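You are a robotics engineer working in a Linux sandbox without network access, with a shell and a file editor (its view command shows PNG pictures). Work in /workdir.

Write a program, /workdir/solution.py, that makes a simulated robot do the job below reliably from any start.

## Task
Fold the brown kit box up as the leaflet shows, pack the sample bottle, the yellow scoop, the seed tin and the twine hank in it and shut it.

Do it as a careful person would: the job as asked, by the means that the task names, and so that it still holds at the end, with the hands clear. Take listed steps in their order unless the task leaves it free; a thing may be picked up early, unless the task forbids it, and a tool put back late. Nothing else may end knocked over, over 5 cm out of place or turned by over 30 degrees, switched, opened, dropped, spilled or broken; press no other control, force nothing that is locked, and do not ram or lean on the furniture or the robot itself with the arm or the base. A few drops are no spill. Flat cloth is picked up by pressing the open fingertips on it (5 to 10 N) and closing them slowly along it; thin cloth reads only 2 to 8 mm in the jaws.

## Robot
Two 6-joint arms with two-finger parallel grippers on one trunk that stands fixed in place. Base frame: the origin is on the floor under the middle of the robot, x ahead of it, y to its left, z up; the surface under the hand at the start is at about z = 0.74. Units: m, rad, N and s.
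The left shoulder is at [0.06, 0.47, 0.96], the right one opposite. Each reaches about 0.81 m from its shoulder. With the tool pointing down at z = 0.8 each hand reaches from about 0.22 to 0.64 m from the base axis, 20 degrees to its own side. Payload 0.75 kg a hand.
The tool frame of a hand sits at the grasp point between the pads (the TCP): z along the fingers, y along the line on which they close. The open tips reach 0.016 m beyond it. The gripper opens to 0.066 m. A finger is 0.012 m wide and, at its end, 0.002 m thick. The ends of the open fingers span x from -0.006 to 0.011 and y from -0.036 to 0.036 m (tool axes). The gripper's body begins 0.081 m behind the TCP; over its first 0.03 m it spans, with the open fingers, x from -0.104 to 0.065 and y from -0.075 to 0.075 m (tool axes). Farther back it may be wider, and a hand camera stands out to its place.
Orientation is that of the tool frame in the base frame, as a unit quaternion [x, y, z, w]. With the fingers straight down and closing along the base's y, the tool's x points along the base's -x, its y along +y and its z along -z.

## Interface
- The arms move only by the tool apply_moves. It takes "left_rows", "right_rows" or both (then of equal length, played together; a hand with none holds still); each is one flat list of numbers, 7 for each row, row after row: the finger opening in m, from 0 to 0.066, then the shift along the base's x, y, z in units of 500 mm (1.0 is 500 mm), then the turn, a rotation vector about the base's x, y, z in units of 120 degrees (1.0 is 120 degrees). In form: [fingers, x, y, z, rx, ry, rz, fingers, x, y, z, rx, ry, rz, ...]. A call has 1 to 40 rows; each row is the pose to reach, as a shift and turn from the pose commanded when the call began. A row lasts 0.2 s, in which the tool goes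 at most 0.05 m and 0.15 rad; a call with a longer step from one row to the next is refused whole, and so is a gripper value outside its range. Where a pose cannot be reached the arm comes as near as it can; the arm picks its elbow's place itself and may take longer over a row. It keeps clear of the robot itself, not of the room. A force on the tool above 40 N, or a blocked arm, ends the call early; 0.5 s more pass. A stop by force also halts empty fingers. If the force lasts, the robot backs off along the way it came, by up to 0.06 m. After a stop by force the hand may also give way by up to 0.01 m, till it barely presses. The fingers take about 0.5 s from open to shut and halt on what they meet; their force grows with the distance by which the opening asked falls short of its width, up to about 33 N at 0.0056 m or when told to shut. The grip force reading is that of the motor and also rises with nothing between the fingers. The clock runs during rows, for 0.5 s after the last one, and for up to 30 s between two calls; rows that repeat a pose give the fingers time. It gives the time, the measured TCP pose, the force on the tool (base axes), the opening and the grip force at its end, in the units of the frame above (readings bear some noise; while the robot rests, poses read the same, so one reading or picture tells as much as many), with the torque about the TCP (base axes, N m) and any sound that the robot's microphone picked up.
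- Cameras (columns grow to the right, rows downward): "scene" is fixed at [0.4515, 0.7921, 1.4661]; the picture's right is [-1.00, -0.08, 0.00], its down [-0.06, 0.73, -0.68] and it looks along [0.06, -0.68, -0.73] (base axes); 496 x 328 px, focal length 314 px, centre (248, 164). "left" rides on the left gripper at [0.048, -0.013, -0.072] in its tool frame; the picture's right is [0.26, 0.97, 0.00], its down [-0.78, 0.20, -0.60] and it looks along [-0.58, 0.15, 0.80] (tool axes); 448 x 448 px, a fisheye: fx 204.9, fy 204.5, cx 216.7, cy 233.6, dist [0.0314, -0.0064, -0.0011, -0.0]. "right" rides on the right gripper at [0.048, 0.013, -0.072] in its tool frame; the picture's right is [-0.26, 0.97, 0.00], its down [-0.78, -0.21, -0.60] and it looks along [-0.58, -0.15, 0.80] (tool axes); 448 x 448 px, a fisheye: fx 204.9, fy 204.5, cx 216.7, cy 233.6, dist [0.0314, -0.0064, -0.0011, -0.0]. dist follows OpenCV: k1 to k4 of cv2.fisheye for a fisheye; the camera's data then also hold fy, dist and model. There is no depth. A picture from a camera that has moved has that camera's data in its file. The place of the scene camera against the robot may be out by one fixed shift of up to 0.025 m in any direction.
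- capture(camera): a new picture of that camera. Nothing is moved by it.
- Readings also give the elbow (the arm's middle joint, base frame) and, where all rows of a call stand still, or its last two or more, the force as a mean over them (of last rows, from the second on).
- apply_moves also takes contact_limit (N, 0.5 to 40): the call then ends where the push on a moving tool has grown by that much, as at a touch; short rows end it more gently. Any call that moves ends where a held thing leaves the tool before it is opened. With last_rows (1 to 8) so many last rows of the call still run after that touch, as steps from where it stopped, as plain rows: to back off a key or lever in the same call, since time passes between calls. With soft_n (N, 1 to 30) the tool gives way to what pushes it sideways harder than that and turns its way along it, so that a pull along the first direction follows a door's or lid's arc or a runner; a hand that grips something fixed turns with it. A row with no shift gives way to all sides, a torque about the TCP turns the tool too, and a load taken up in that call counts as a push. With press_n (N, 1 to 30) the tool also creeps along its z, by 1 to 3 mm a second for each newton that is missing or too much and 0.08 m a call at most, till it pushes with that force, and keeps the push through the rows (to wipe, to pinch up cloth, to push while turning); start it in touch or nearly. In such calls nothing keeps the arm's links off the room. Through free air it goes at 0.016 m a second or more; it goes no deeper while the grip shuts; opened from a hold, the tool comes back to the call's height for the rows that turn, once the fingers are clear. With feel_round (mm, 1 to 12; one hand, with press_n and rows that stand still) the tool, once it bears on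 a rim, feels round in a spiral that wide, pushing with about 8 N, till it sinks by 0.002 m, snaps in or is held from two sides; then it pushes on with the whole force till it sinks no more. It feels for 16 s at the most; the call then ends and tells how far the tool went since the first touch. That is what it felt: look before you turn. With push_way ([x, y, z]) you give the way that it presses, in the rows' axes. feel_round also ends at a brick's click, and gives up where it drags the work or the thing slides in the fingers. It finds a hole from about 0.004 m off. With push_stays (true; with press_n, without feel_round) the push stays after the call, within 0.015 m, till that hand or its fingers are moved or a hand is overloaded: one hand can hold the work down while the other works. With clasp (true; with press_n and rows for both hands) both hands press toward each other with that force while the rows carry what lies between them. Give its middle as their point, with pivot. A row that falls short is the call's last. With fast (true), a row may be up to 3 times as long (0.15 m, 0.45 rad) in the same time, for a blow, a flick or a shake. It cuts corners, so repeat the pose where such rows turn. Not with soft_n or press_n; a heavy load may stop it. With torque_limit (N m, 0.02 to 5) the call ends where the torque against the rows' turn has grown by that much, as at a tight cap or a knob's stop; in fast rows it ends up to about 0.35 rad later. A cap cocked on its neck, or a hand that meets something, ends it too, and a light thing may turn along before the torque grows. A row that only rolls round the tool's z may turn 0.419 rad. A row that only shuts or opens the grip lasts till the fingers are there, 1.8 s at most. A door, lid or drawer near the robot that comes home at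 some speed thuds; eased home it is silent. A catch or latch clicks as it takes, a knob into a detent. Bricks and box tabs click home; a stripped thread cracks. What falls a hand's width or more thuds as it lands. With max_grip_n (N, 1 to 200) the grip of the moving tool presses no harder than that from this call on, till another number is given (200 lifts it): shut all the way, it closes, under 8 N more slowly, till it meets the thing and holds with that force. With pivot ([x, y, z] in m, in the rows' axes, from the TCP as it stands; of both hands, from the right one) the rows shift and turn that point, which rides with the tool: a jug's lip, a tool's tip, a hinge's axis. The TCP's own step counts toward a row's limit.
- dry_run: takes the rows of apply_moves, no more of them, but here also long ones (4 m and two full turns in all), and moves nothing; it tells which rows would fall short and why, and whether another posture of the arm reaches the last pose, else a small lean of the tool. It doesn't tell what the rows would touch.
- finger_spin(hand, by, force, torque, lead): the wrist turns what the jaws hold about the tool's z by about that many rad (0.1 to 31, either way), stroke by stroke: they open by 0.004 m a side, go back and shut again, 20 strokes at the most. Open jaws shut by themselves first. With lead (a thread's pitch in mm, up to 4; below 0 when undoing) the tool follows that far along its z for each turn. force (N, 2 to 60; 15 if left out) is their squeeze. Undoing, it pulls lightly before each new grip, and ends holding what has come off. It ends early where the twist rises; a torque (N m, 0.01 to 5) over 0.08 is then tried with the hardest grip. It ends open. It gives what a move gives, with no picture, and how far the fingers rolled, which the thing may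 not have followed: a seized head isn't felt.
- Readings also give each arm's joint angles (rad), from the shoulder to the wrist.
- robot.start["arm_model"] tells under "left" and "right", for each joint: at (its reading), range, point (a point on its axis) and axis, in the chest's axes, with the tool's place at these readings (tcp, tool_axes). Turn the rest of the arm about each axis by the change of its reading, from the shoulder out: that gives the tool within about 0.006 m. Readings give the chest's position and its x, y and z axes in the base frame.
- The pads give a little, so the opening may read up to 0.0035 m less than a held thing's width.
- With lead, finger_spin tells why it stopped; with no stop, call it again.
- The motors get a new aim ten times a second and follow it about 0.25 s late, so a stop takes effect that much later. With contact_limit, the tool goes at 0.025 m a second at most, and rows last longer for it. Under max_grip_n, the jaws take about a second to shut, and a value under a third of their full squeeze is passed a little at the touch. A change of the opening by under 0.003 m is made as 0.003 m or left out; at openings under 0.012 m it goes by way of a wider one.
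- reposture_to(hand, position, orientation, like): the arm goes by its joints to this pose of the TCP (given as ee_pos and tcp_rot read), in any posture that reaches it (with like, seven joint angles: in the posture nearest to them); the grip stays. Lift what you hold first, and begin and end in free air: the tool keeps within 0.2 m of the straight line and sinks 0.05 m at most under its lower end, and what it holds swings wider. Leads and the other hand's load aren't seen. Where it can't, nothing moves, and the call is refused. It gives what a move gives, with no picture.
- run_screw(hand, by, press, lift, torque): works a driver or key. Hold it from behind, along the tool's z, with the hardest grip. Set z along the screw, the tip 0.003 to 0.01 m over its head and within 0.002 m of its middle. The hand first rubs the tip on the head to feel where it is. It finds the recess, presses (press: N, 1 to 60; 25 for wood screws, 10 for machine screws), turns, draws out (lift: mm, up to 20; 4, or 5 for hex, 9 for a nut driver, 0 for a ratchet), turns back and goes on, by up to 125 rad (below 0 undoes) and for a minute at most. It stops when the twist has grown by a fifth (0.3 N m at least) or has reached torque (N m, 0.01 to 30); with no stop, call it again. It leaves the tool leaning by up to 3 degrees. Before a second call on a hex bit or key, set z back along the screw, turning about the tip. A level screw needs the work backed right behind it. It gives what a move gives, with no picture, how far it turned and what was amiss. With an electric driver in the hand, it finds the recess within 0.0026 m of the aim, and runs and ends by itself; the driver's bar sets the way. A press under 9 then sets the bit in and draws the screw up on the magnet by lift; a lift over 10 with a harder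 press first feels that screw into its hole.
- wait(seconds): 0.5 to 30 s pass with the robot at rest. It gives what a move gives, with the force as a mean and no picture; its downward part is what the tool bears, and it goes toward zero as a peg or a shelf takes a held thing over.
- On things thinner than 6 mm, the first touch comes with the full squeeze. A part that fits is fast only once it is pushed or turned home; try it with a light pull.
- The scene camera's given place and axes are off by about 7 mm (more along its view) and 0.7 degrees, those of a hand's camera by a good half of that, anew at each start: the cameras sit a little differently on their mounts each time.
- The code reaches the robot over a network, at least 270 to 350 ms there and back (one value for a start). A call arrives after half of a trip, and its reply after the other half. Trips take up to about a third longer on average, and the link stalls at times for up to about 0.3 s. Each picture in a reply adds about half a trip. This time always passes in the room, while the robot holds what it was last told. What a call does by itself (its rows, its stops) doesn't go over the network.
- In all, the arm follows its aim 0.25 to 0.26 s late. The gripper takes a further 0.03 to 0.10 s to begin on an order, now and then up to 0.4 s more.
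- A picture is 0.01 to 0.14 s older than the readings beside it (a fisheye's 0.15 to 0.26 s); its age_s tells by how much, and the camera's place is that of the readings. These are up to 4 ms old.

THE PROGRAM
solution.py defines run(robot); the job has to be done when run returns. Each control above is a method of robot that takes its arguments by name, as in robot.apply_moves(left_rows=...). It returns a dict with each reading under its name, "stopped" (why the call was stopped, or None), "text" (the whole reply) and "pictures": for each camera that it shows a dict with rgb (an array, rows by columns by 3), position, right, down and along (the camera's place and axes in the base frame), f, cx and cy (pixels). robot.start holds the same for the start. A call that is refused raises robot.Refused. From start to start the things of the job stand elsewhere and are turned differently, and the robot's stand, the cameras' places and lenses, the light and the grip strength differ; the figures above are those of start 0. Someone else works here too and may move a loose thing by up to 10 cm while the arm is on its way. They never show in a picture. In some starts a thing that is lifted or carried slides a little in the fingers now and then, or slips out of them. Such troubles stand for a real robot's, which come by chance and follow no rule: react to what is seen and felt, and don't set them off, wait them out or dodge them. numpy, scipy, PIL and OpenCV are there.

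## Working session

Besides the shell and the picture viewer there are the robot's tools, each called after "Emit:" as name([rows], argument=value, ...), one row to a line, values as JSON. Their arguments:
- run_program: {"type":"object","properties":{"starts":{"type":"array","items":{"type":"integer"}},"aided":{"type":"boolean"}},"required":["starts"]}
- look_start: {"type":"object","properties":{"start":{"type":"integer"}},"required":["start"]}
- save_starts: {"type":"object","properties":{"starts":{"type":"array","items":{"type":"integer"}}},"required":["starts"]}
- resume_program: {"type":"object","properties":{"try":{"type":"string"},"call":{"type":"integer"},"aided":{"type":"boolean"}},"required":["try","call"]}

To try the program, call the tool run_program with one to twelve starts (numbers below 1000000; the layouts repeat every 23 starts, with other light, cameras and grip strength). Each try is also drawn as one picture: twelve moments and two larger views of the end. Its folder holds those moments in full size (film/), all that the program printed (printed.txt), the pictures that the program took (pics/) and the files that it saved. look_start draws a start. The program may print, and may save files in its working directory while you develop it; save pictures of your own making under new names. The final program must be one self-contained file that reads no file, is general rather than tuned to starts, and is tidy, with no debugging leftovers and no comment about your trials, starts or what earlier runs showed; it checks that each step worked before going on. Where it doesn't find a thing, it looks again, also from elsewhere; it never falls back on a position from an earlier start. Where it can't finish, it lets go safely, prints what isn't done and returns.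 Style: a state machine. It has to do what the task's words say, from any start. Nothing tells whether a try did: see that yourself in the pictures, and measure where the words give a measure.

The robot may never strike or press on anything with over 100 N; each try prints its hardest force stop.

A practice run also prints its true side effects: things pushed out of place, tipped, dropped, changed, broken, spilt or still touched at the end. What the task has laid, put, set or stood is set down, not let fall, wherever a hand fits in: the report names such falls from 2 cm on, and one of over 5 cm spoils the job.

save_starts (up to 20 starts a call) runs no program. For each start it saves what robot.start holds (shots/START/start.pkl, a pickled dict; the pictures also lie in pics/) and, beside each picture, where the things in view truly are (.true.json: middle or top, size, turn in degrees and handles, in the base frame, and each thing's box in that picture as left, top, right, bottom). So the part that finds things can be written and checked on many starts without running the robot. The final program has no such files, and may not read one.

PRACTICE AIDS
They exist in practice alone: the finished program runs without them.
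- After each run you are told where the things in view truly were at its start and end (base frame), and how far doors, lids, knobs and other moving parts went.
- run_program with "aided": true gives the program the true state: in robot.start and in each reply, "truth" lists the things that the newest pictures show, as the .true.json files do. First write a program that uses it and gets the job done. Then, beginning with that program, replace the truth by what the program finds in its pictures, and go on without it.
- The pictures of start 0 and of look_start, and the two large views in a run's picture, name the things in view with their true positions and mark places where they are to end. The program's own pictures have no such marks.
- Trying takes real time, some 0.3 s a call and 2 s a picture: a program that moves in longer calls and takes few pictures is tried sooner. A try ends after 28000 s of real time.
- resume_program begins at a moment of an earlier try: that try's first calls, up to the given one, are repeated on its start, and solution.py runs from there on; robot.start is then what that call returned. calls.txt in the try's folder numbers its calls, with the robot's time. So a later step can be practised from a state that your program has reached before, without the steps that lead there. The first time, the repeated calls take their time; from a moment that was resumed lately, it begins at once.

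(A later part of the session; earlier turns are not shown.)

View /workdir/v/a.png

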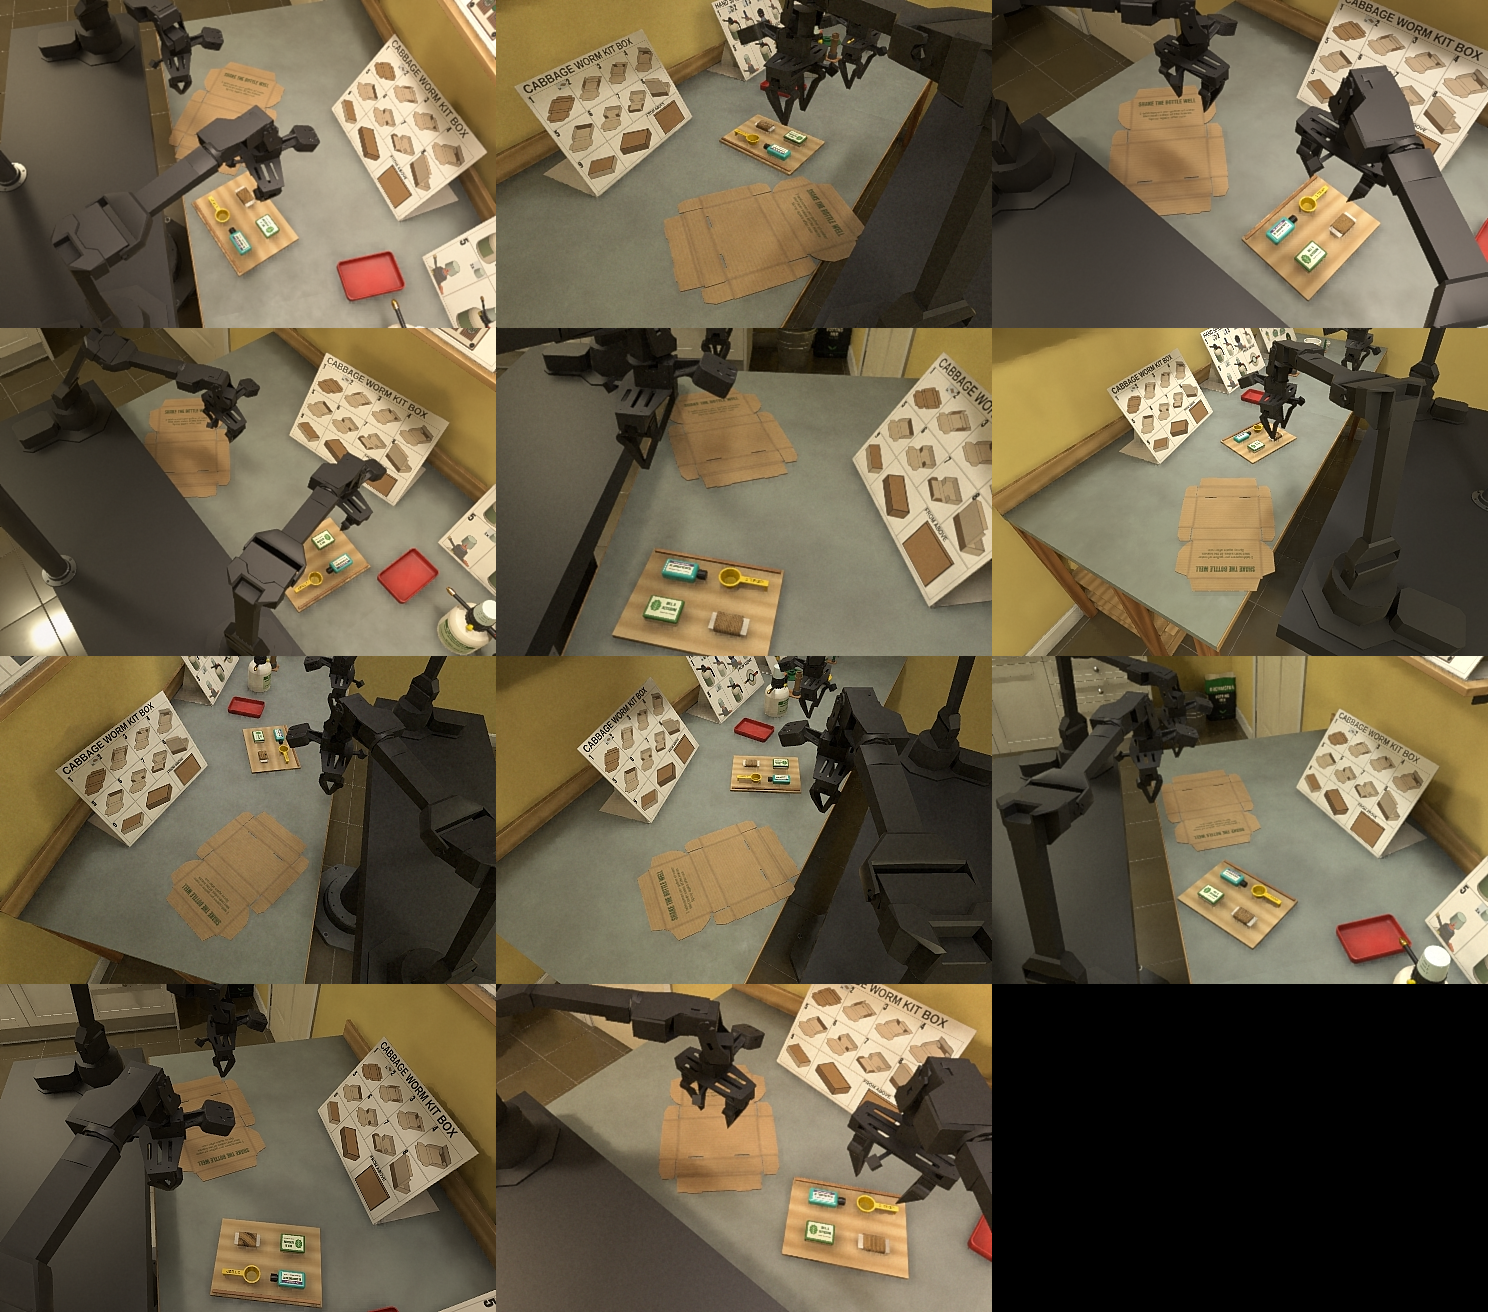

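```bash
cd /workdir; cat > tl2.py <<'E'
import json,glob,numpy as np,collections
A=collections.defaultdict(list)
for i in range(23):
    T={}
    for f in glob.glob(f'shots/{i}/pics/*.true.json'):
        for t in json.load(open(f))['things']: T[t['name']]=t
    b=T['brown kit box']; y=np.radians(b['yaw']); R=np.array([[np.cos(y),-np.sin(y),0],[np.sin(y),np.cos(y),0],[0,0,1]]); c=np.array(b['centre'])
    for n,t in T.items():
        if 'pivot' in t:
            A[n].append(np.r_[R.T@(np.array(t['centre'])-c),R.T@(np.array(t['pivot'])-c),R.T@np.array(t['axis']),R.T@(np.array(t.get('handles',[c])[0])-c),t['shut_open'],t['now']])
np.set_printoptions(precision=4,suppress=True,linewidth=200)
for n,v in A.items():
    v=np.array(v); m=v.mean(0)
    print(n[14:].ljust(16),len(v),'c',m[:2],'piv',m[3:6],'ax',m[6:9].round(1),'h',m[9:11],m[12:], 'sd',v.std(0).max().round(4))
E
python3 tl2.py
cat > solution.py <<'E'
import numpy as np
from scipy.spatial.transform import Rotation as Rot
def run(robot):
    s=robot.start
    # look at the leaflet with the right hand camera
    for p,tilt in (([0.55,0.0,1.0],60),([0.60,0.0,0.97],70)):
        R=Rot.from_euler('y',-tilt,degrees=True)*Rot.from_quat([0,1,0,0])
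        try:
            r=robot.reposture_to(hand='right',position=p,orientation=list(R.as_quat()))
            print(r['text'])
        except robot.Refused as e:
            print('refused',e)
        r=robot.capture(camera='right')
        print(r.keys())
        print(r['text'])
    r=robot.apply_moves(right_rows=[0.066,0,0,0,0,0,0])
    print(r.keys(), r['text'])
    r=robot.dry_run(right_rows=[0.066,0,0,0,0,0,0,0.066,0.9,0,0,0,0,0])
    print(r.keys(), r['text'])
    print([a for a in dir(robot) if not a.startswith('_')])
E
```

```text
left front ear   17 c [-0.1231 -0.0904] piv [-0.1239 -0.0633  0.    ] ax [-1. -0.  0.] h [-0.1142 -0.1112] [90.  0.  0.] sd 0.0051
left side        20 c [-0.1233  0.0002] piv [-0.1016  0.0002  0.    ] ax [-0.  1.  0.] h [0. 0.] [90.  0.  0.] sd 0.0044
wall top         21 c [-0.     -0.1132] piv [ 0.     -0.1095  0.    ] ax [-1. -0.  0.] h [0. 0.] [90.  0.  0.] sd 0.0048
inner wall       20 c [ 0.0001 -0.1376] piv [-0.     -0.1164  0.    ] ax [-1. -0.  0.] h [-0.     -0.1507] [90.  0.  0.] sd 0.0049
front wall       21 c [-0.0001 -0.0882] piv [-0.0002 -0.0665  0.    ] ax [-1. -0.  0.] h [0. 0.] [90.  0.  0.] sd 0.0044
left back ear    17 c [-0.1228  0.0876] piv [-0.1239  0.0632  0.    ] ax [1. 0. 0.] h [-0.1142  0.1057] [90.  0.  0.] sd 0.0053
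back wall        23 c [-0.0002  0.0884] piv [-0.0003  0.0666  0.    ] ax [1. 0. 0.] h [0. 0.] [90.  0.  0.] sd 0.0048
right front ear  18 c [ 0.123 -0.09 ] piv [ 0.1237 -0.0629  0.    ] ax [-1. -0.  0.] h [ 0.1188 -0.1109] [90.  0.  0.] sd 0.0043
right side       20 c [0.123  0.0002] piv [0.1014 0.0002 0.    ] ax [ 0. -1.  0.] h [0. 0.] [90.  0.  0.] sd 0.005
left lid wing    5 c [-0.113   0.1742] piv [-0.0969  0.1714  0.    ] ax [0. 1. 0.] h [-0.124   0.1839] [90.  0.  0.] sd 0.0047
right back ear   12 c [0.1226 0.088 ] piv [0.1236 0.0636 0.    ] ax [1. 0. 0.] h [0.1184 0.1062] [90.  0.  0.] sd 0.0052
right lid wing   6 c [0.1125 0.1743] piv [0.0964 0.1719 0.    ] ax [ 0. -1.  0.] h [0.1236 0.184 ] [90.  0.  0.] sd 0.0056
lid              7 c [-0.0005  0.1714] piv [-0.0002  0.1097  0.    ] ax [1. 0. 0.] h [0. 0.] [90.  0.  0.] sd 0.0054
lid flap         3 c [0.0001 0.2499] piv [0.0001 0.2325 0.    ] ax [ 1. -0.  0.] h [0.0003 0.2599] [90.  0.  0.] sd 0.0038
```

Emit:
run_program(starts=[0], aided=true)

```text
start 0: the program ran to its end; ended at 6 s after 6 calls; force stops 0; side effects: none; picture: runs/003_start0/film.png
truly, at the start (base frame, m): brown kit box middle [0.47, 0.252, 0.741], turned -11.0 degrees; sample bottle middle [0.573, -0.021, 0.759], turned -90.0 degrees; brown kit box inside top [0.47, 0.254, 0.743], turned -11.0 degrees; yellow scoop middle [0.574, -0.127, 0.759], turned -90.0 degrees; seed tin middle [0.488, -0.013, 0.759], turned -90.0 degrees; twine hank middle [0.489, -0.123, 0.759], turned -90.0 degrees; brown kit box left front ear middle [0.332, 0.187, 0.741], turned to -0.0 degrees (shut 90.0, open 0.0); brown kit box left side middle [0.349, 0.276, 0.741], turned to 0.0 degrees (shut 90.0, open 0.0); brown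 kit box wall top middle [0.448, 0.141, 0.741], turned to -0.0 degrees (shut 90.0, open 0.0); brown kit box inner wall middle [0.444, 0.117, 0.741], turned to -0.0 degrees (shut 90.0, open 0.0); brown kit box front wall middle [0.453, 0.166, 0.741], turned to -0.0 degrees (shut 90.0, open 0.0); goods board middle [0.528, -0.068, 0.748], turned -90.0 degrees; brown kit box left back ear middle [0.366, 0.362, 0.741], turned to 0.0 degrees (shut 90.0, open 0.0); brown kit box back wall middle [0.487, 0.339, 0.741], turned to -0.0 degrees (shut 90.0, open 0.0); brown kit box right front ear middle [0.574, 0.14, 0.741], turned to -0.0 degrees (shut 90.0, open 0.0); brown kit box right side middle [0.591, 0.229, 0.741], turned to 0.0 degrees (shut 90.0, open 0.0)
truly, at the end (base frame, m): brown kit box middle [0.47, 0.252, 0.741], turned -11.0 degrees; sample bottle middle [0.573, -0.021, 0.759], turned -90.0 degrees; brown kit box inside top [0.47, 0.254, 0.743], turned -11.0 degrees; yellow scoop middle [0.574, -0.127, 0.759], turned -90.0 degrees; seed tin middle [0.488, -0.013, 0.759], turned -90.0 degrees; twine hank middle [0.489, -0.123, 0.759], turned -90.0 degrees; goods board middle [0.528, -0.068, 0.748], turned -90.0 degrees; brown kit box right front ear middle [0.574, 0.14, 0.741], turned to -0.0 degrees (shut 90.0, open 0.0); brown kit box inner wall middle [0.444, 0.117, 0.741], turned to -0.0 degrees (shut 90.0, open 0.0); brown kit box left front ear middle [0.332, 0.187, 0.741], turned to -0.0 degrees (shut 90.0, open 0.0); brown kit box wall top middle [0.448, 0.141, 0.741], turned to -0.0 degrees (shut 90.0, open 0.0); brown kit box front wall middle [0.453, 0.166, 0.741], turned to -0.0 degrees (shut 90.0, open 0.0); brown kit box right side middle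 [0.591, 0.229, 0.741], turned to 0.0 degrees (shut 90.0, open 0.0); brown kit box left side middle [0.349, 0.276, 0.741], turned to 0.0 degrees (shut 90.0, open 0.0); leaflet middle [0.909, 0.001, 0.873], turned -104.0 degrees; brown kit box left back ear middle [0.366, 0.362, 0.741], turned to 0.0 degrees (shut 90.0, open 0.0)
truly, parts that move: brown kit box left front ear turns from 90 (shut) to 0 (open) degrees: -0 at the start, -0 to -0 on the way, -0 at the end; brown kit box left side turns from 90 (shut) to 0 (open) degrees: 0 at the start, 0 to 0 on the way, 0 at the end; brown kit box wall top turns from 90 (shut) to 0 (open) degrees: -0 at the start, -0 to -0 on the way, -0 at the end; brown kit box inner wall turns from 90 (shut) to 0 (open) degrees: -0 at the start, -0 to -0 on the way, -0 at the end; brown kit box front wall turns from 90 (shut) to 0 (open) degrees: -0 at the start, -0 to -0 on the way, -0 at the end; brown kit box left back ear turns from 90 (shut) to 0 (open) degrees: 0 at the start, 0 to 0 on the way, 0 at the end; brown kit box back wall turns from 90 (shut) to 0 (open) degrees: -0 at the start, -0 to -0 on the way, -0 at the end; brown kit box right front ear turns from 90 (shut) to 0 (open) degrees: -0 at the start, -0 to -0 on the way, -0 at the end
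 1.0]]
dict_keys(['stopped', 'text', 'taken', 'truth', 'pictures'])
taken
clock: 3.6
left_ee_pos: [0.3189, 0.1536, 1.0378]
left_tcp_rot: [0.001, 1.0, 0.004, -0.005]
left_contact_force: [-0.4, 0.7, -1.9]
left_moment: [-0.1, -0.19, 0.02]
left_gripper_width: 0.066
left_grasp_force: 0.0
left_joint angles: [0.885, 0.178, 0.0, 1.417, 0.002, 1.56, 0.883]
left_elbow: [0.1311, 0.3842, 1.2448]
right_ee_pos: [0.5966, -0.0008, 0.9563]
right_tcp_rot: [-0.006, 0.826, -0.007, 0.564]
right_contact_force: [-14.3, -19.2, 1.2]
right_moment: [-0.04, 0.12, -0.23]
right_gripper_width: 0.066
right_grasp_force: 0.1
right_joint angles: [0.93, 1.037, 0.0, 0.642, -1.187, 0.941, 1.408]
right_elbow: [0.232, -0.2389, 1.062]
chest position: [0.0002, 0.0, 0.9601]
chest axes: [[1.0, 0.0, 0.0], [0.0, 1.0, 0.0], [0.0, 0.0, 1.0]]
dict_keys(['stopped', 'text', 'taken', 'truth', 'pictures'])
taken
dict_keys(['stopped', 'text', 'clock', 'left_ee_pos', 'left_tcp_rot', 'left_contact_force', 'left_mean force', 'left_moment', 'left_gripper_width', 'left_grasp_force', 'left_joint angles', 'left_elbow', 'right_ee_pos', 'right_tcp_rot', 'right_contact_force', 'right_mean force', 'right_moment', 'right_gripper_width', 'right_grasp_force', 'right_joint angles', 'right_elbow', "right joints allow a turn about the tool's z of", 'chest position', 'chest axes', 'truth', 'pictures']) clock: 5.1
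left_ee_pos: [0.3189, 0.1536, 1.0378]
left_tcp_rot: [0.001, 1.0, 0.004, -0.005]
left_contact_force: [-0.2, 0.2, -0.1]
left_mean force: [-0.43, -0.05, -0.79]
left_moment: [-0.09, -0.17, 0.02]
left_gripper_width: 0.066
left_grasp_force: 0.0
left_joint angles: [0.885, 0.178, 0.0, 1.417, 0.002, 1.56, 0.883]
left_elbow: [0.1311, 0.3842, 1.2448]
right_ee_pos: [0.5969, -0.0004, 0.9562]
right_tcp_rot: [-0.007, 0.825, -0.007, 0.565]
right_contact_force: [-15.0, -18.7, 1.6]
right_mean force: [-15.16, -19.09, 1.47]
right_moment: [-0.09, 0.13, -0.26]
right_gripper_width: 0.066
right_grasp_force: 0.0
right_joint angles: [0.93, 1.037, 0.0, 0.642, -1.19, 0.939, 1.41]
right_elbow: [0.233, -0.239, 1.0609]
right joints allow a turn about the tool's z of: [1.571, -4.363]
chest position: [0.0002, 0.0, 0.9601]
chest axes: [[1.0, 0.0, 0.0], [0.0, 1.0, 0.0], [0.0, 0.0, 1.0]]
dict_keys(['stopped', 'text', 'right hand would fall short', 'truth', 'pictures']) right hand would fall short: row 2 (row 2: joint 2 at its end (1 is at the shoulder); short by 0.426 m and 0.0 rad; no clear posture reaches the last pose from here)
['Refused', 'start']
```

```bash
cd /workdir; ls -R runs/003_start0; cat runs/003_start0/calls.txt | cut -c1-300; head -50 runs/003_start0/printed.txt
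```

```text
runs/003_start0:
calls.txt
film
film.png
pics
printed.txt
solution.py

runs/003_start0/film:
00_0s.png
01_0s.png
02_0s.png
03_5s.png
04_5s.png
05_5s.png
06_5s.png
07_5s.png
08_5s.png
09_6s.png
10_6s.png
11_6s.png

runs/003_start0/pics:
000_left.json
000_left.png
000_right.json
000_right.png
000_scene.json
000_scene.png
002_right.json
002_right.png
004_right.json
004_right.png
1 2.0 s reposture_to
2 2.3 s capture
3 3.6 s reposture_to
4 3.9 s capture
5 5.1 s apply_moves
6 5.4 s dry_run
clock: 2.0
left_ee_pos: [0.3189, 0.1536, 1.0378]
left_tcp_rot: [0.001, 1.0, 0.004, -0.005]
left_contact_force: [0.1, -0.3, -0.2]
left_moment: [-0.1, -0.19, -0.01]
left_gripper_width: 0.066
left_grasp_force: 0.0
left_joint angles: [0.885, 0.178, 0.0, 1.417, 0.002, 1.56, 0.883]
left_elbow: [0.1311, 0.3842, 1.2448]
right_ee_pos: [0.55, -0.0037, 0.9868]
right_tcp_rot: [-0.001, 0.872, -0.01, 0.489]
right_contact_force: [-13.3, -18.6, -1.5]
right_moment: [-0.07, 0.16, -0.28]
right_gripper_width: 0.066
right_grasp_force: 0.1
right_joint angles: [0.974, 0.873, 0.0, 0.752, -0.965, 1.052, 1.272]
right_elbow: [0.2108, -0.2479, 1.1069]
chest position: [0.0002, 0.0, 0.9601]
chest axes: [[1.0, 0.0, 0.0], [0.0, 1.0, 0.0], [0.0, 0.0, 1.0]]
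dict_keys(['stopped', 'text', 'taken', 'truth', 'pictures'])
taken
clock: 3.6
left_ee_pos: [0.3189, 0.1536, 1.0378]
left_tcp_rot: [0.001, 1.0, 0.004, -0.005]
left_contact_force: [-0.4, 0.7, -1.9]
left_moment: [-0.1, -0.19, 0.02]
left_gripper_width: 0.066
left_grasp_force: 0.0
left_joint angles: [0.885, 0.178, 0.0, 1.417, 0.002, 1.56, 0.883]
left_elbow: [0.1311, 0.3842, 1.2448]
right_ee_pos: [0.5966, -0.0008, 0.9563]
right_tcp_rot: [-0.006, 0.826, -0.007, 0.564]
right_contact_force: [-14.3, -19.2, 1.2]
right_moment: [-0.04, 0.12, -0.23]
right_gripper_width: 0.066
right_grasp_force: 0.1
right_joint angles: [0.93, 1.037, 0.0, 0.642, -1.187, 0.941, 1.408]
right_elbow: [0.232, -0.2389, 1.062]
chest position: [0.0002, 0.0, 0.9601]
chest axes: [[1.0, 0.0, 0.0], [0.0, 1.0, 0.0], [0.0, 0.0, 1.0]]
dict_keys(['stopped', 'text', 'taken', 'truth', 'pictures'])
taken
dict_keys(['stopped', 'text', 'clock', 'left_ee_pos', 'left_tcp_rot', 'left_contact_force', 'left_mean force', 'left_moment', 'left_gripper_width', 'left_grasp_force', 'left_joint angles', 'left_elbow', 'right_ee_pos', 'right_tcp_rot', 'right_contact_force', 'right_mean force', 'right_moment', 'right_gripper_width', 'right_grasp_force', 'right_joint angles', 'right_elbow', "right joints allow a turn about the tool's z of", 'chest position', 'chest axes', 'truth', 'pictures']) clock: 5.1
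left_ee_pos: [0.3189, 0.1536, 1.0378]
left_tcp_rot: [0.001, 1.0, 0.004, -0.005]
left_contact_force: [-0.2, 0.2, -0.1]
left_mean force: [-0.43, -0.05, -0.79]
left_moment: [-0.09, -0.17, 0.02]
left_gripper_width: 0.066
left_grasp_force: 0.0
```

View /workdir/runs/003_start0/film.png

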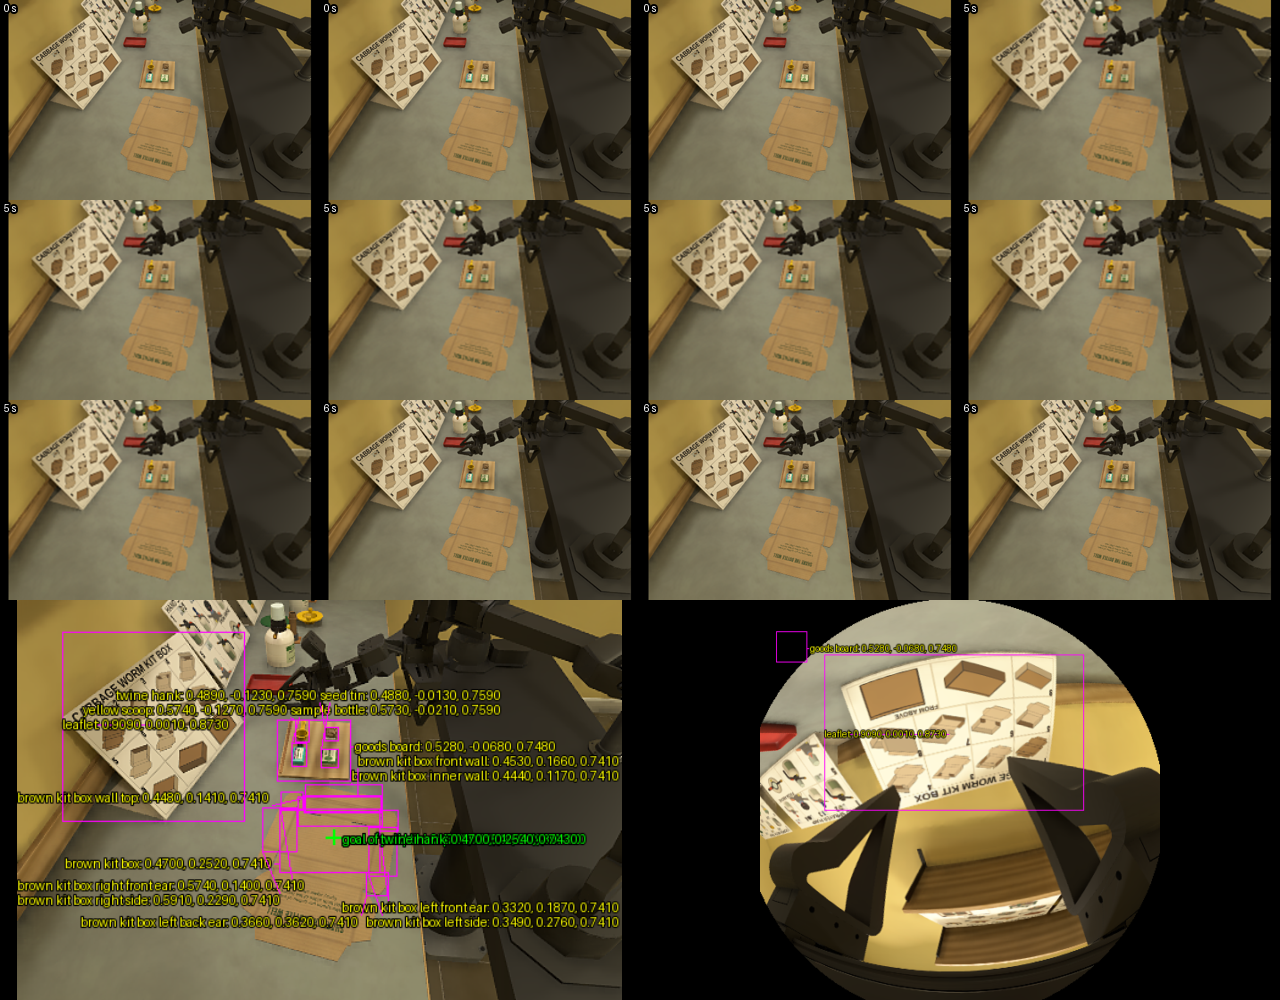

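```bash
cd /workdir; cat > solution.py <<'E'
import numpy as np
from scipy.spatial.transform import Rotation as Rot
def run(robot):
    def go(h,p,tilt,yaw):
        R=Rot.from_euler('z',yaw,degrees=True)*Rot.from_euler('y',-tilt,degrees=True)*Rot.from_quat([0,1,0,0])
        try:
            r=robot.reposture_to(hand=h,position=p,orientation=list(R.as_quat()))
        except robot.Refused as e:
            print('refused',e)
        robot.wait(seconds=0.5)
        r=robot.capture(camera=h)
        return r
    r=go('right',[0.5,-0.05,1.0],50,0)
    L=[t for t in r['truth']['things'] if t['name']=='leaflet'] if isinstance(r['truth'],dict) else [t for t in r['truth'] if t['name']=='leaflet']
    print(L)
    c=np.array(L[0]['centre'])
    go('right',list(c+[-0.12,-0.08,0.08]),35,10)
    go('right',list(c+[-0.09,-0.08,0.09]),35,10)
    go('right',list(c+[-0.12,-0.06,0.03]),35,10)
    go('right',[0.4,-0.3,1.0],0,0)
    go('left',[0.5,0.1,1.0],50,0)
    go('left',list(c+[-0.12,0.1,0.08]),35,-20)
    go('left',list(c+[-0.08,0.12,0.09]),35,-20)
    go('left',list(c+[-0.10,0.1,0.03]),35,-20)
E
```

```text
(no output)
```

Emit:
run_program(starts=[15], aided=true)

```text
start 15: the program crashed; ended at 2 s after 3 calls; force stops 0; side effects: none; picture: runs/004_start15/film.png
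truly, at the start (base frame, m): brown kit box middle [0.287, 0.187, 0.741], turned -33.0 degrees; sample bottle middle [0.427, -0.404, 0.759], turned 176.0 degrees; brown kit box inside top [0.288, 0.188, 0.743], turned -33.0 degrees; yellow scoop middle [0.321, -0.396, 0.759], turned 176.0 degrees; seed tin middle [0.442, -0.32, 0.759], turned 176.0 degrees; twine hank middle [0.333, -0.311, 0.759], turned 176.0 degrees; brown kit box right front ear middle [0.342, 0.045, 0.741], turned to -0.0 degrees (shut 90.0, open 0.0); brown kit box right side middle [0.391, 0.12, 0.741], turned to 0.0 degrees (shut 90.0, open 0.0); goods board middle [0.384, -0.355, 0.748], turned 176.0 degrees; brown kit box front wall middle [0.239, 0.113, 0.741], turned to -0.0 degrees (shut 90.0, open 0.0); brown kit box wall top middle [0.226, 0.092, 0.741], turned to -0.0 degrees (shut 90.0, open 0.0); brown kit box inner wall middle [0.213, 0.071, 0.741], turned to -0.0 degrees (shut 90.0, open 0.0); brown kit box right back ear middle [0.438, 0.194, 0.741], turned to 0.0 degrees (shut 90.0, open 0.0); brown kit box back wall middle [0.335, 0.261, 0.741], turned to -0.0 degrees (shut 90.0, open 0.0); brown kit box right lid wing middle [0.476, 0.272, 0.741], turned to 0.0 degrees (shut 90.0, open 0.0); brown kit box left side middle [0.183, 0.254, 0.741], turned to 0.0 degrees (shut 90.0, open 0.0)
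truly, at the end (base frame, m): brown kit box middle [0.287, 0.187, 0.741], turned -33.0 degrees; sample bottle middle [0.427, -0.404, 0.759], turned 176.0 degrees; brown kit box inside top [0.288, 0.188, 0.743], turned -33.0 degrees; yellow scoop middle [0.321, -0.396, 0.759], turned 176.0 degrees; seed tin middle [0.442, -0.32, 0.759], turned 176.0 degrees; twine hank middle [0.333, -0.311, 0.759], turned 176.0 degrees; brown kit box right front ear middle [0.342, 0.045, 0.741], turned to -0.0 degrees (shut 90.0, open 0.0); brown kit box right side middle [0.391, 0.12, 0.741], turned to 0.0 degrees (shut 90.0, open 0.0); goods board middle [0.384, -0.355, 0.748], turned 176.0 degrees; brown kit box front wall middle [0.239, 0.113, 0.741], turned to -0.0 degrees (shut 90.0, open 0.0); brown kit box wall top middle [0.226, 0.092, 0.741], turned to -0.0 degrees (shut 90.0, open 0.0); brown kit box inner wall middle [0.213, 0.071, 0.741], turned to -0.0 degrees (shut 90.0, open 0.0); brown kit box right back ear middle [0.438, 0.194, 0.741], turned to 0.0 degrees (shut 90.0, open 0.0); brown kit box back wall middle [0.335, 0.261, 0.741], turned to -0.0 degrees (shut 90.0, open 0.0); brown kit box right lid wing middle [0.476, 0.272, 0.741], turned to 0.0 degrees (shut 90.0, open 0.0); brown kit box left side middle [0.183, 0.254, 0.741], turned to 0.0 degrees (shut 90.0, open 0.0)
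truly, parts that move: brown kit box right front ear turns from 90 (shut) to 0 (open) degrees: -0 at the start, -0 to -0 on the way, -0 at the end; brown kit box right side turns from 90 (shut) to 0 (open) degrees: 0 at the start, 0 to 0 on the way, 0 at the end; brown kit box front wall turns from 90 (shut) to 0 (open) degrees: -0 at the start, -0 to -0 on the way, -0 at the end; brown kit box wall top turns from 90 (shut) to 0 (open) degrees: -0 at the start, -0 to -0 on the way, -0 at the end; brown kit box inner wall turns from 90 (shut) to 0 (open) degrees: -0 at the start, -0 to -0 on the way, -0 at the end; brown kit box right back ear turns from 90 (shut) to 0 (open) degrees: 0 at the start, 0 to 0 on the way, 0 at the end; brown kit box back wall turns from 90 (shut) to 0 (open) degrees: -0 at the start, -0 to -0 on the way, -0 at the end; brown kit box right lid wing turns from 90 (shut) to 0 (open) degrees: 0 at the start, 0 to 0 on the way, 0 at the end
refused it found no way there; nothing moved
[]
Traceback (most recent call last):
  File "solution.py", line 16, in run
    c=np.array(L[0]['centre'])
               ~^^^
IndexError: list index out of range
```

```bash
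cd /workdir; cat > kin0.py <<'E'
import pickle,numpy as np
from scipy.spatial.transform import Rotation as Rot
np.set_printoptions(precision=4,suppress=True,linewidth=200)
for s in (0,5,15):
  d=pickle.load(open(f'shots/{s}/start.pkl','rb'))
  for h in ('left','right'):
    m=d['arm_model'][h]; P=np.array(m['point']);A=np.array(m['axis']);q=np.array(m['at'])
    tcp=np.array(m['tcp']); T=np.array(m['tool_axes']).T
    # undo to zero pose
    P=P.copy();A=A.copy()
    for i in range(6,-1,-1):
        if i==2: continue
        R=Rot.from_rotvec(-q[i]*A[i]/np.linalg.norm(A[i])).as_matrix()
        for j in range(i+1,7):
            P[j]=P[i]+R@(P[j]-P[i]);A[j]=R@A[j]
        tcp=P[i]+R@(tcp-P[i]);T=R@T
    print(s,h,q,d[h+'_ee_pos'])
    if s==0: print(np.c_[P,A]);
    print(tcp,T.T.ravel())
E
python3 kin0.py
```

```text
0 left [0.8845 0.1779 0.0002 1.4165 0.0023 1.561  0.8826] [0.3189, 0.1538, 1.0378]
[[ 0.06    0.47   -0.0481  0.      0.     -1.    ]
 [ 0.06    0.47    0.     -0.      1.      0.    ]
 [ 0.06    0.47    0.      0.      0.      0.    ]
 [ 0.1196  0.47    0.3    -0.      1.      0.    ]
 [ 0.1196  0.47    0.5    -0.0001 -0.     -0.9999]
 [ 0.1196  0.4701  0.6    -0.0001  1.     -0.0001]
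 [ 0.1197  0.47    0.7047 -0.0002 -0.     -1.    ]]
[0.1196 0.47   0.7997] [ 1.     -0.0006  0.0006  0.0006  1.     -0.0001 -0.0006  0.      1.    ]
0 right [0.9194 0.3684 0.     1.136  0.001  1.6525 0.9179] [0.3388, -0.1038, 1.0387]
[[ 0.06   -0.47   -0.048   0.      0.      1.    ]
 [ 0.06   -0.47    0.      0.      1.0001  0.    ]
 [ 0.06   -0.47    0.      0.      0.      0.    ]
 [ 0.1196 -0.47    0.3     0.      1.0001  0.    ]
 [ 0.1195 -0.47    0.5    -0.      0.      1.    ]
 [ 0.1195 -0.47    0.6    -0.      1.     -0.    ]
 [ 0.1196 -0.47    0.7047 -0.      0.      1.    ]]
[ 0.1195 -0.47    0.7998] [ 1.      0.0008  0.0008 -0.0008  1.     -0.     -0.0008  0.      1.    ]
5 left [0.8809 0.1581 0.0002 1.479  0.0019 1.5167 0.8786] [0.3164, 0.159, 1.0274]
[0.1195 0.4701 0.7997] [ 1.     -0.0009  0.0009  0.0008  1.     -0.     -0.0008 -0.      1.    ]
5 right [0.9268 0.3955 0.     1.1805 0.     1.5794 0.9255] [0.3411, -0.0959, 1.0127]
[ 0.1195 -0.47    0.7997] [ 1.      0.0007  0.0007 -0.0008  1.     -0.0001 -0.0007  0.0001  1.    ]
15 left [ 0.9735  0.6165  0.0002  0.9589 -0.0005  1.5835  0.9718] [0.3517, 0.0414, 0.9694]
[0.1196 0.47   0.7998] [ 1.     -0.0009  0.0009  0.001   1.      0.     -0.0009 -0.      1.    ]
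15 right [ 0.3185  0.0119  0.      1.7342 -0.0021  1.4071  0.317 ] [0.3986, -0.3588, 1.0072]
[ 0.1196 -0.47    0.7998] [ 1.      0.0009  0.0007 -0.0009  1.      0.     -0.0007 -0.      1.    ]
```

```bash
cd /workdir; cat > solution.py <<'E'
import numpy as np
from scipy.spatial.transform import Rotation as Rot
def run(robot):
    def go(h,p,tilt,yaw):
        R=Rot.from_euler('z',yaw,degrees=True)*Rot.from_euler('y',-tilt,degrees=True)*Rot.from_quat([0,1,0,0])
        try:
            r=robot.reposture_to(hand=h,position=p,orientation=list(R.as_quat()))
        except robot.Refused as e:
            print('refused',p,e)
        robot.wait(seconds=0.5)
        r=robot.capture(camera=h)
        return r
    go('right',[0.35,-0.35,1.0],0,0)
    go('left',[0.45,0.1,1.0],20,-30)
    r=go('left',[0.55,0.05,1.0],50,-30)
    L=[t for t in r['truth'] if t['name']=='leaflet']
    print(L)
    go('left',[0.62,0.08,0.95],45,-30)
    go('left',[0.64,0.12,0.93],45,-30)
    go('left',[0.62,0.05,0.92],50,-30)
    go('left',[0.62,0.0,0.92],55,-35)
    go('left',[0.45,0.3,1.0],20,-30)
    go('right',[0.5,-0.2,1.0],40,30)
    go('right',[0.62,-0.15,0.95],45,30)
    go('right',[0.64,-0.12,0.93],45,30)
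    go('right',[0.62,-0.07,0.92],50,30)
E
```

```text
(no output)
```

Emit:
run_program(starts=[15], aided=true)

```text
start 15: the program ran to its end; ended at 42 s after 36 calls; force stops 0; side effects: none; picture: runs/005_start15/film.png
truly, at the start (base frame, m): brown kit box middle [0.287, 0.187, 0.741], turned -33.0 degrees; sample bottle middle [0.427, -0.404, 0.759], turned 176.0 degrees; brown kit box inside top [0.288, 0.188, 0.743], turned -33.0 degrees; yellow scoop middle [0.321, -0.396, 0.759], turned 176.0 degrees; seed tin middle [0.442, -0.32, 0.759], turned 176.0 degrees; twine hank middle [0.333, -0.311, 0.759], turned 176.0 degrees; brown kit box right front ear middle [0.342, 0.045, 0.741], turned to -0.0 degrees (shut 90.0, open 0.0); brown kit box right side middle [0.391, 0.12, 0.741], turned to 0.0 degrees (shut 90.0, open 0.0); goods board middle [0.384, -0.355, 0.748], turned 176.0 degrees; brown kit box front wall middle [0.239, 0.113, 0.741], turned to -0.0 degrees (shut 90.0, open 0.0); brown kit box wall top middle [0.226, 0.092, 0.741], turned to -0.0 degrees (shut 90.0, open 0.0); brown kit box inner wall middle [0.213, 0.071, 0.741], turned to -0.0 degrees (shut 90.0, open 0.0); brown kit box right back ear middle [0.438, 0.194, 0.741], turned to 0.0 degrees (shut 90.0, open 0.0); brown kit box back wall middle [0.335, 0.261, 0.741], turned to -0.0 degrees (shut 90.0, open 0.0); brown kit box right lid wing middle [0.476, 0.272, 0.741], turned to 0.0 degrees (shut 90.0, open 0.0); brown kit box left side middle [0.183, 0.254, 0.741], turned to 0.0 degrees (shut 90.0, open 0.0)
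truly, at the end (base frame, m): brown kit box middle [0.287, 0.187, 0.741], turned -33.0 degrees; sample bottle middle [0.427, -0.404, 0.759], turned 176.0 degrees; brown kit box inside top [0.288, 0.188, 0.743], turned -33.0 degrees; yellow scoop middle [0.321, -0.396, 0.759], turned 176.0 degrees; seed tin middle [0.442, -0.32, 0.759], turned 176.0 degrees; twine hank middle [0.333, -0.311, 0.759], turned 176.0 degrees; leaflet middle [0.756, -0.132, 0.873], turned -79.0 degrees; brown kit box right lid wing middle [0.476, 0.272, 0.741], turned to 0.0 degrees (shut 90.0, open 0.0); brown kit box lid middle [0.38, 0.331, 0.741], turned to -0.0 degrees (shut 90.0, open 0.0); brown kit box lid flap middle [0.422, 0.397, 0.741], turned to 0.0 degrees (shut 90.0, open 0.0); brown kit box right back ear middle [0.438, 0.194, 0.741], turned to 0.0 degrees (shut 90.0, open 0.0); brown kit box back wall middle [0.335, 0.261, 0.741], turned to -0.0 degrees (shut 90.0, open 0.0); brown kit box right side middle [0.391, 0.12, 0.741], turned to 0.0 degrees (shut 90.0, open 0.0); brown kit box left lid wing middle [0.286, 0.394, 0.741], turned to 0.0 degrees (shut 90.0, open 0.0); brown kit box left back ear middle [0.231, 0.327, 0.741], turned to 0.0 degrees (shut 90.0, open 0.0); brown kit box right front ear middle [0.342, 0.045, 0.741], turned to -0.0 degrees (shut 90.0, open 0.0)
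truly, parts that move: brown kit box right front ear turns from 90 (shut) to 0 (open) degrees: -0 at the start, -0 to -0 on the way, -0 at the end; brown kit box right side turns from 90 (shut) to 0 (open) degrees: 0 at the start, 0 to 0 on the way, 0 at the end; brown kit box front wall turns from 90 (shut) to 0 (open) degrees: -0 at the start, -0 to -0 on the way, -0 at the end; brown kit box wall top turns from 90 (shut) to 0 (open) degrees: -0 at the start, -0 to -0 on the way, -0 at the end; brown kit box inner wall turns from 90 (shut) to 0 (open) degrees: -0 at the start, -0 to -0 on the way, -0 at the end; brown kit box right back ear turns from 90 (shut) to 0 (open) degrees: 0 at the start, 0 to 0 on the way, 0 at the end; brown kit box back wall turns from 90 (shut) to 0 (open) degrees: -0 at the start, -0 to -0 on the way, -0 at the end; brown kit box right lid wing turns from 90 (shut) to 0 (open) degrees: 0 at the start, 0 to 0 on the way, 0 at the end
[{'name': 'leaflet', 'centre': [0.756, -0.132, 0.873], 'size': [0.42, 0.193, 0.265], 'yaw': -79.0, 'tilt': 0, 'foot_top_z': [0.74, 1.005]}]
```

```bash
cd /workdir; ls runs/005_start15/pics | grep png; python3 -c "
import cv2,numpy as np,glob
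fs=sorted(glob.glob('runs/005_start15/pics/*.png'))[3:]
ims=[cv2.imread(f)[::-1,::-1] for f in fs]
m=np.vstack([np.hstack(ims[i*4:i*4+4]) for i in range(3)])
cv2.imwrite('v/a.png',m)"
```

```text
000_left.png
000_right.png
000_scene.png
003_right.png
007_left.png
010_left.png
014_left.png
017_left.png
021_left.png
024_left.png
028_left.png
032_right.png
036_right.png
039_right.png
043_right.png
```

View /workdir/v/a.png

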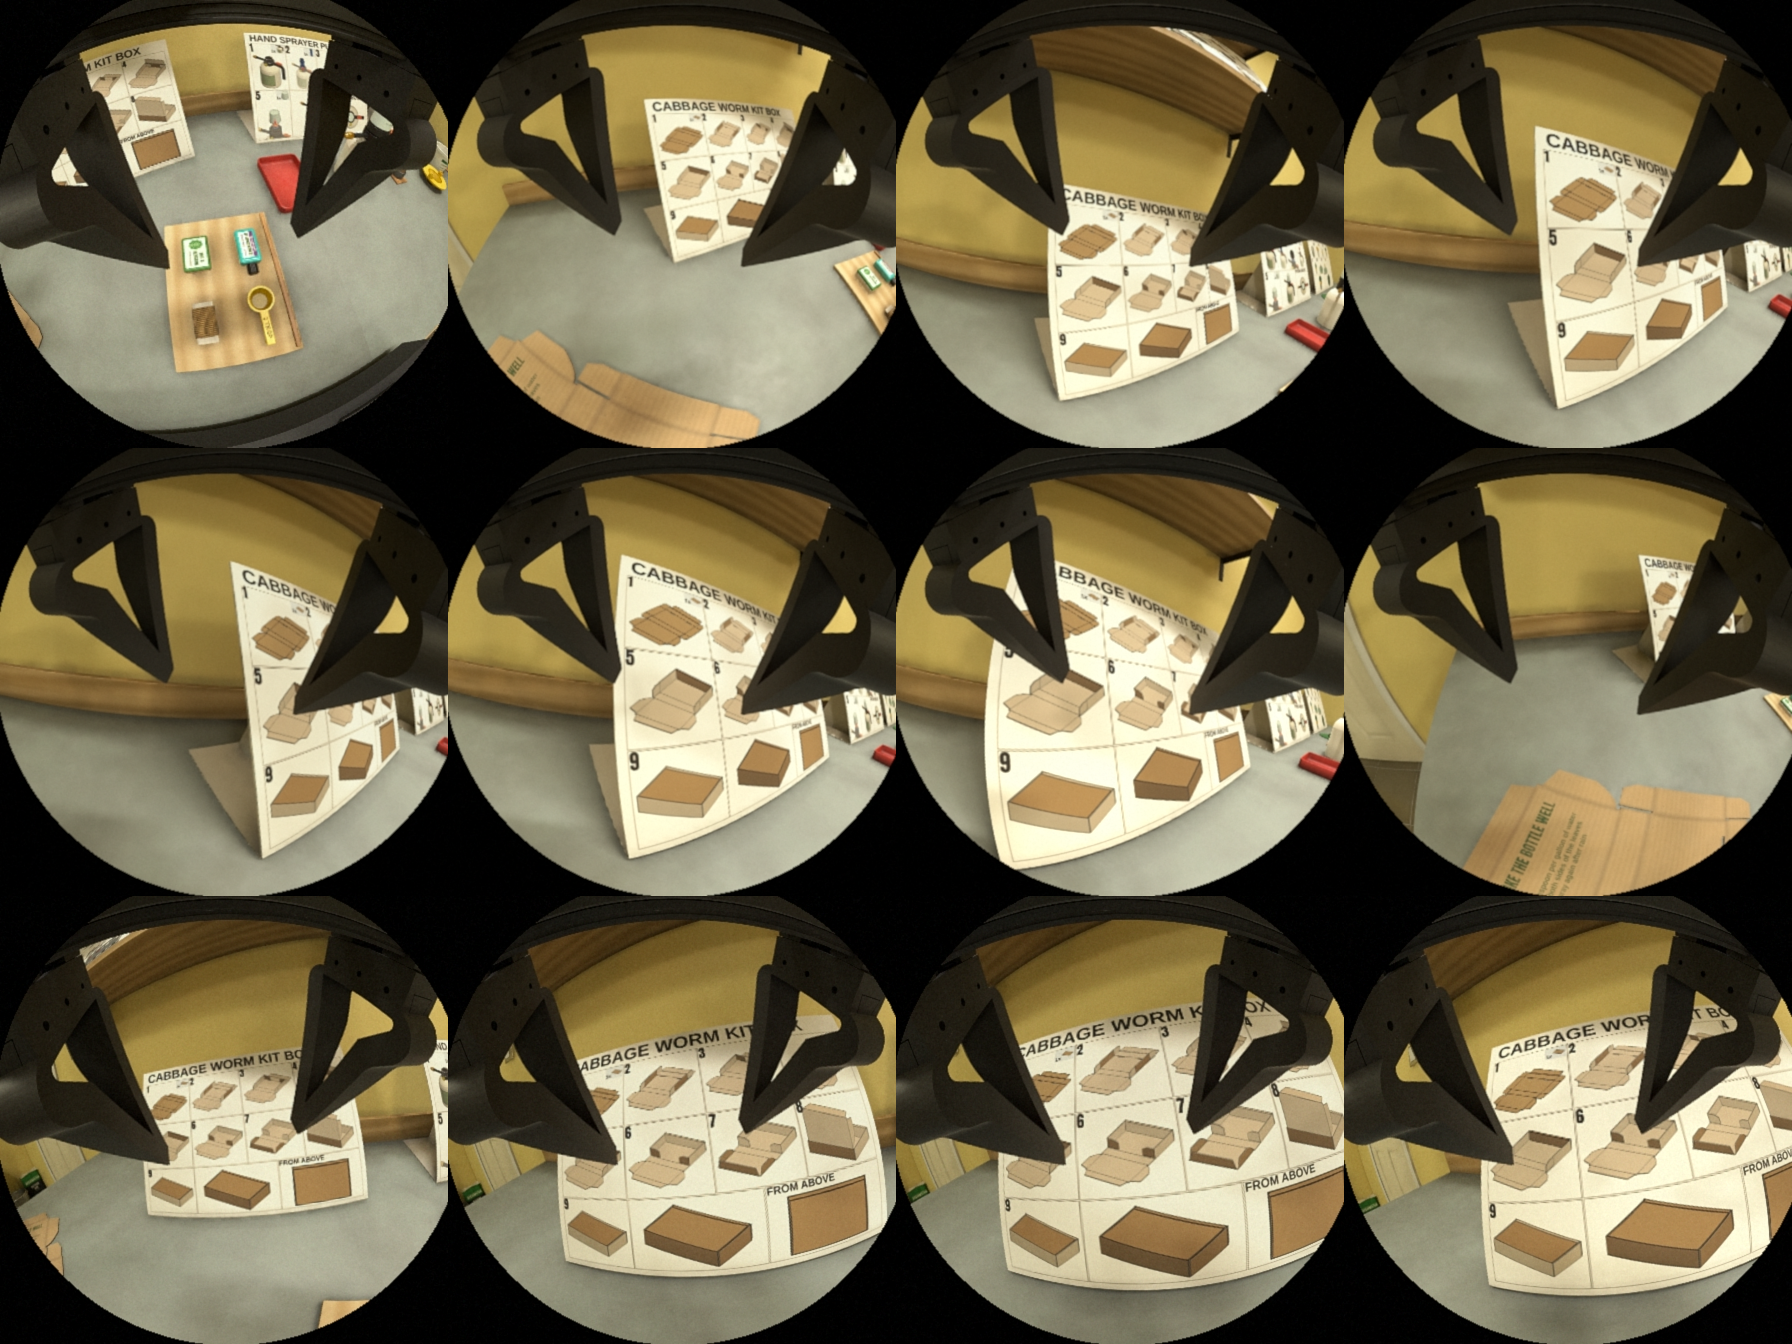

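```bash
cd /workdir; python3 -c "
import cv2,numpy as np,glob
L=lambda n:cv2.imread('runs/005_start15/pics/'+n+'.png')[::-1,::-1]
z=lambda a,x,y,w,h:cv2.resize(a[y:y+h,x:x+w],(600,450),interpolation=cv2.INTER_LANCZOS4)
a=L('039_right');b=L('036_right');c=L('024_left');d=L('043_right');e=L('032_right');f=L('021_left')
m=np.vstack([np.hstack([z(a,165,130,120,90),z(b,240,120,100,75),z(f,165,125,140,105)]),np.hstack([z(f,165,205,120,90),z(a,170,200,120,90),z(d,325,180,100,75)]),np.hstack([z(b,335,190,100,75),z(c,95,295,140,105),z(a,190,290,160,120)])])
cv2.imwrite('v/a.png',m)"
```

```text
(no output)
```

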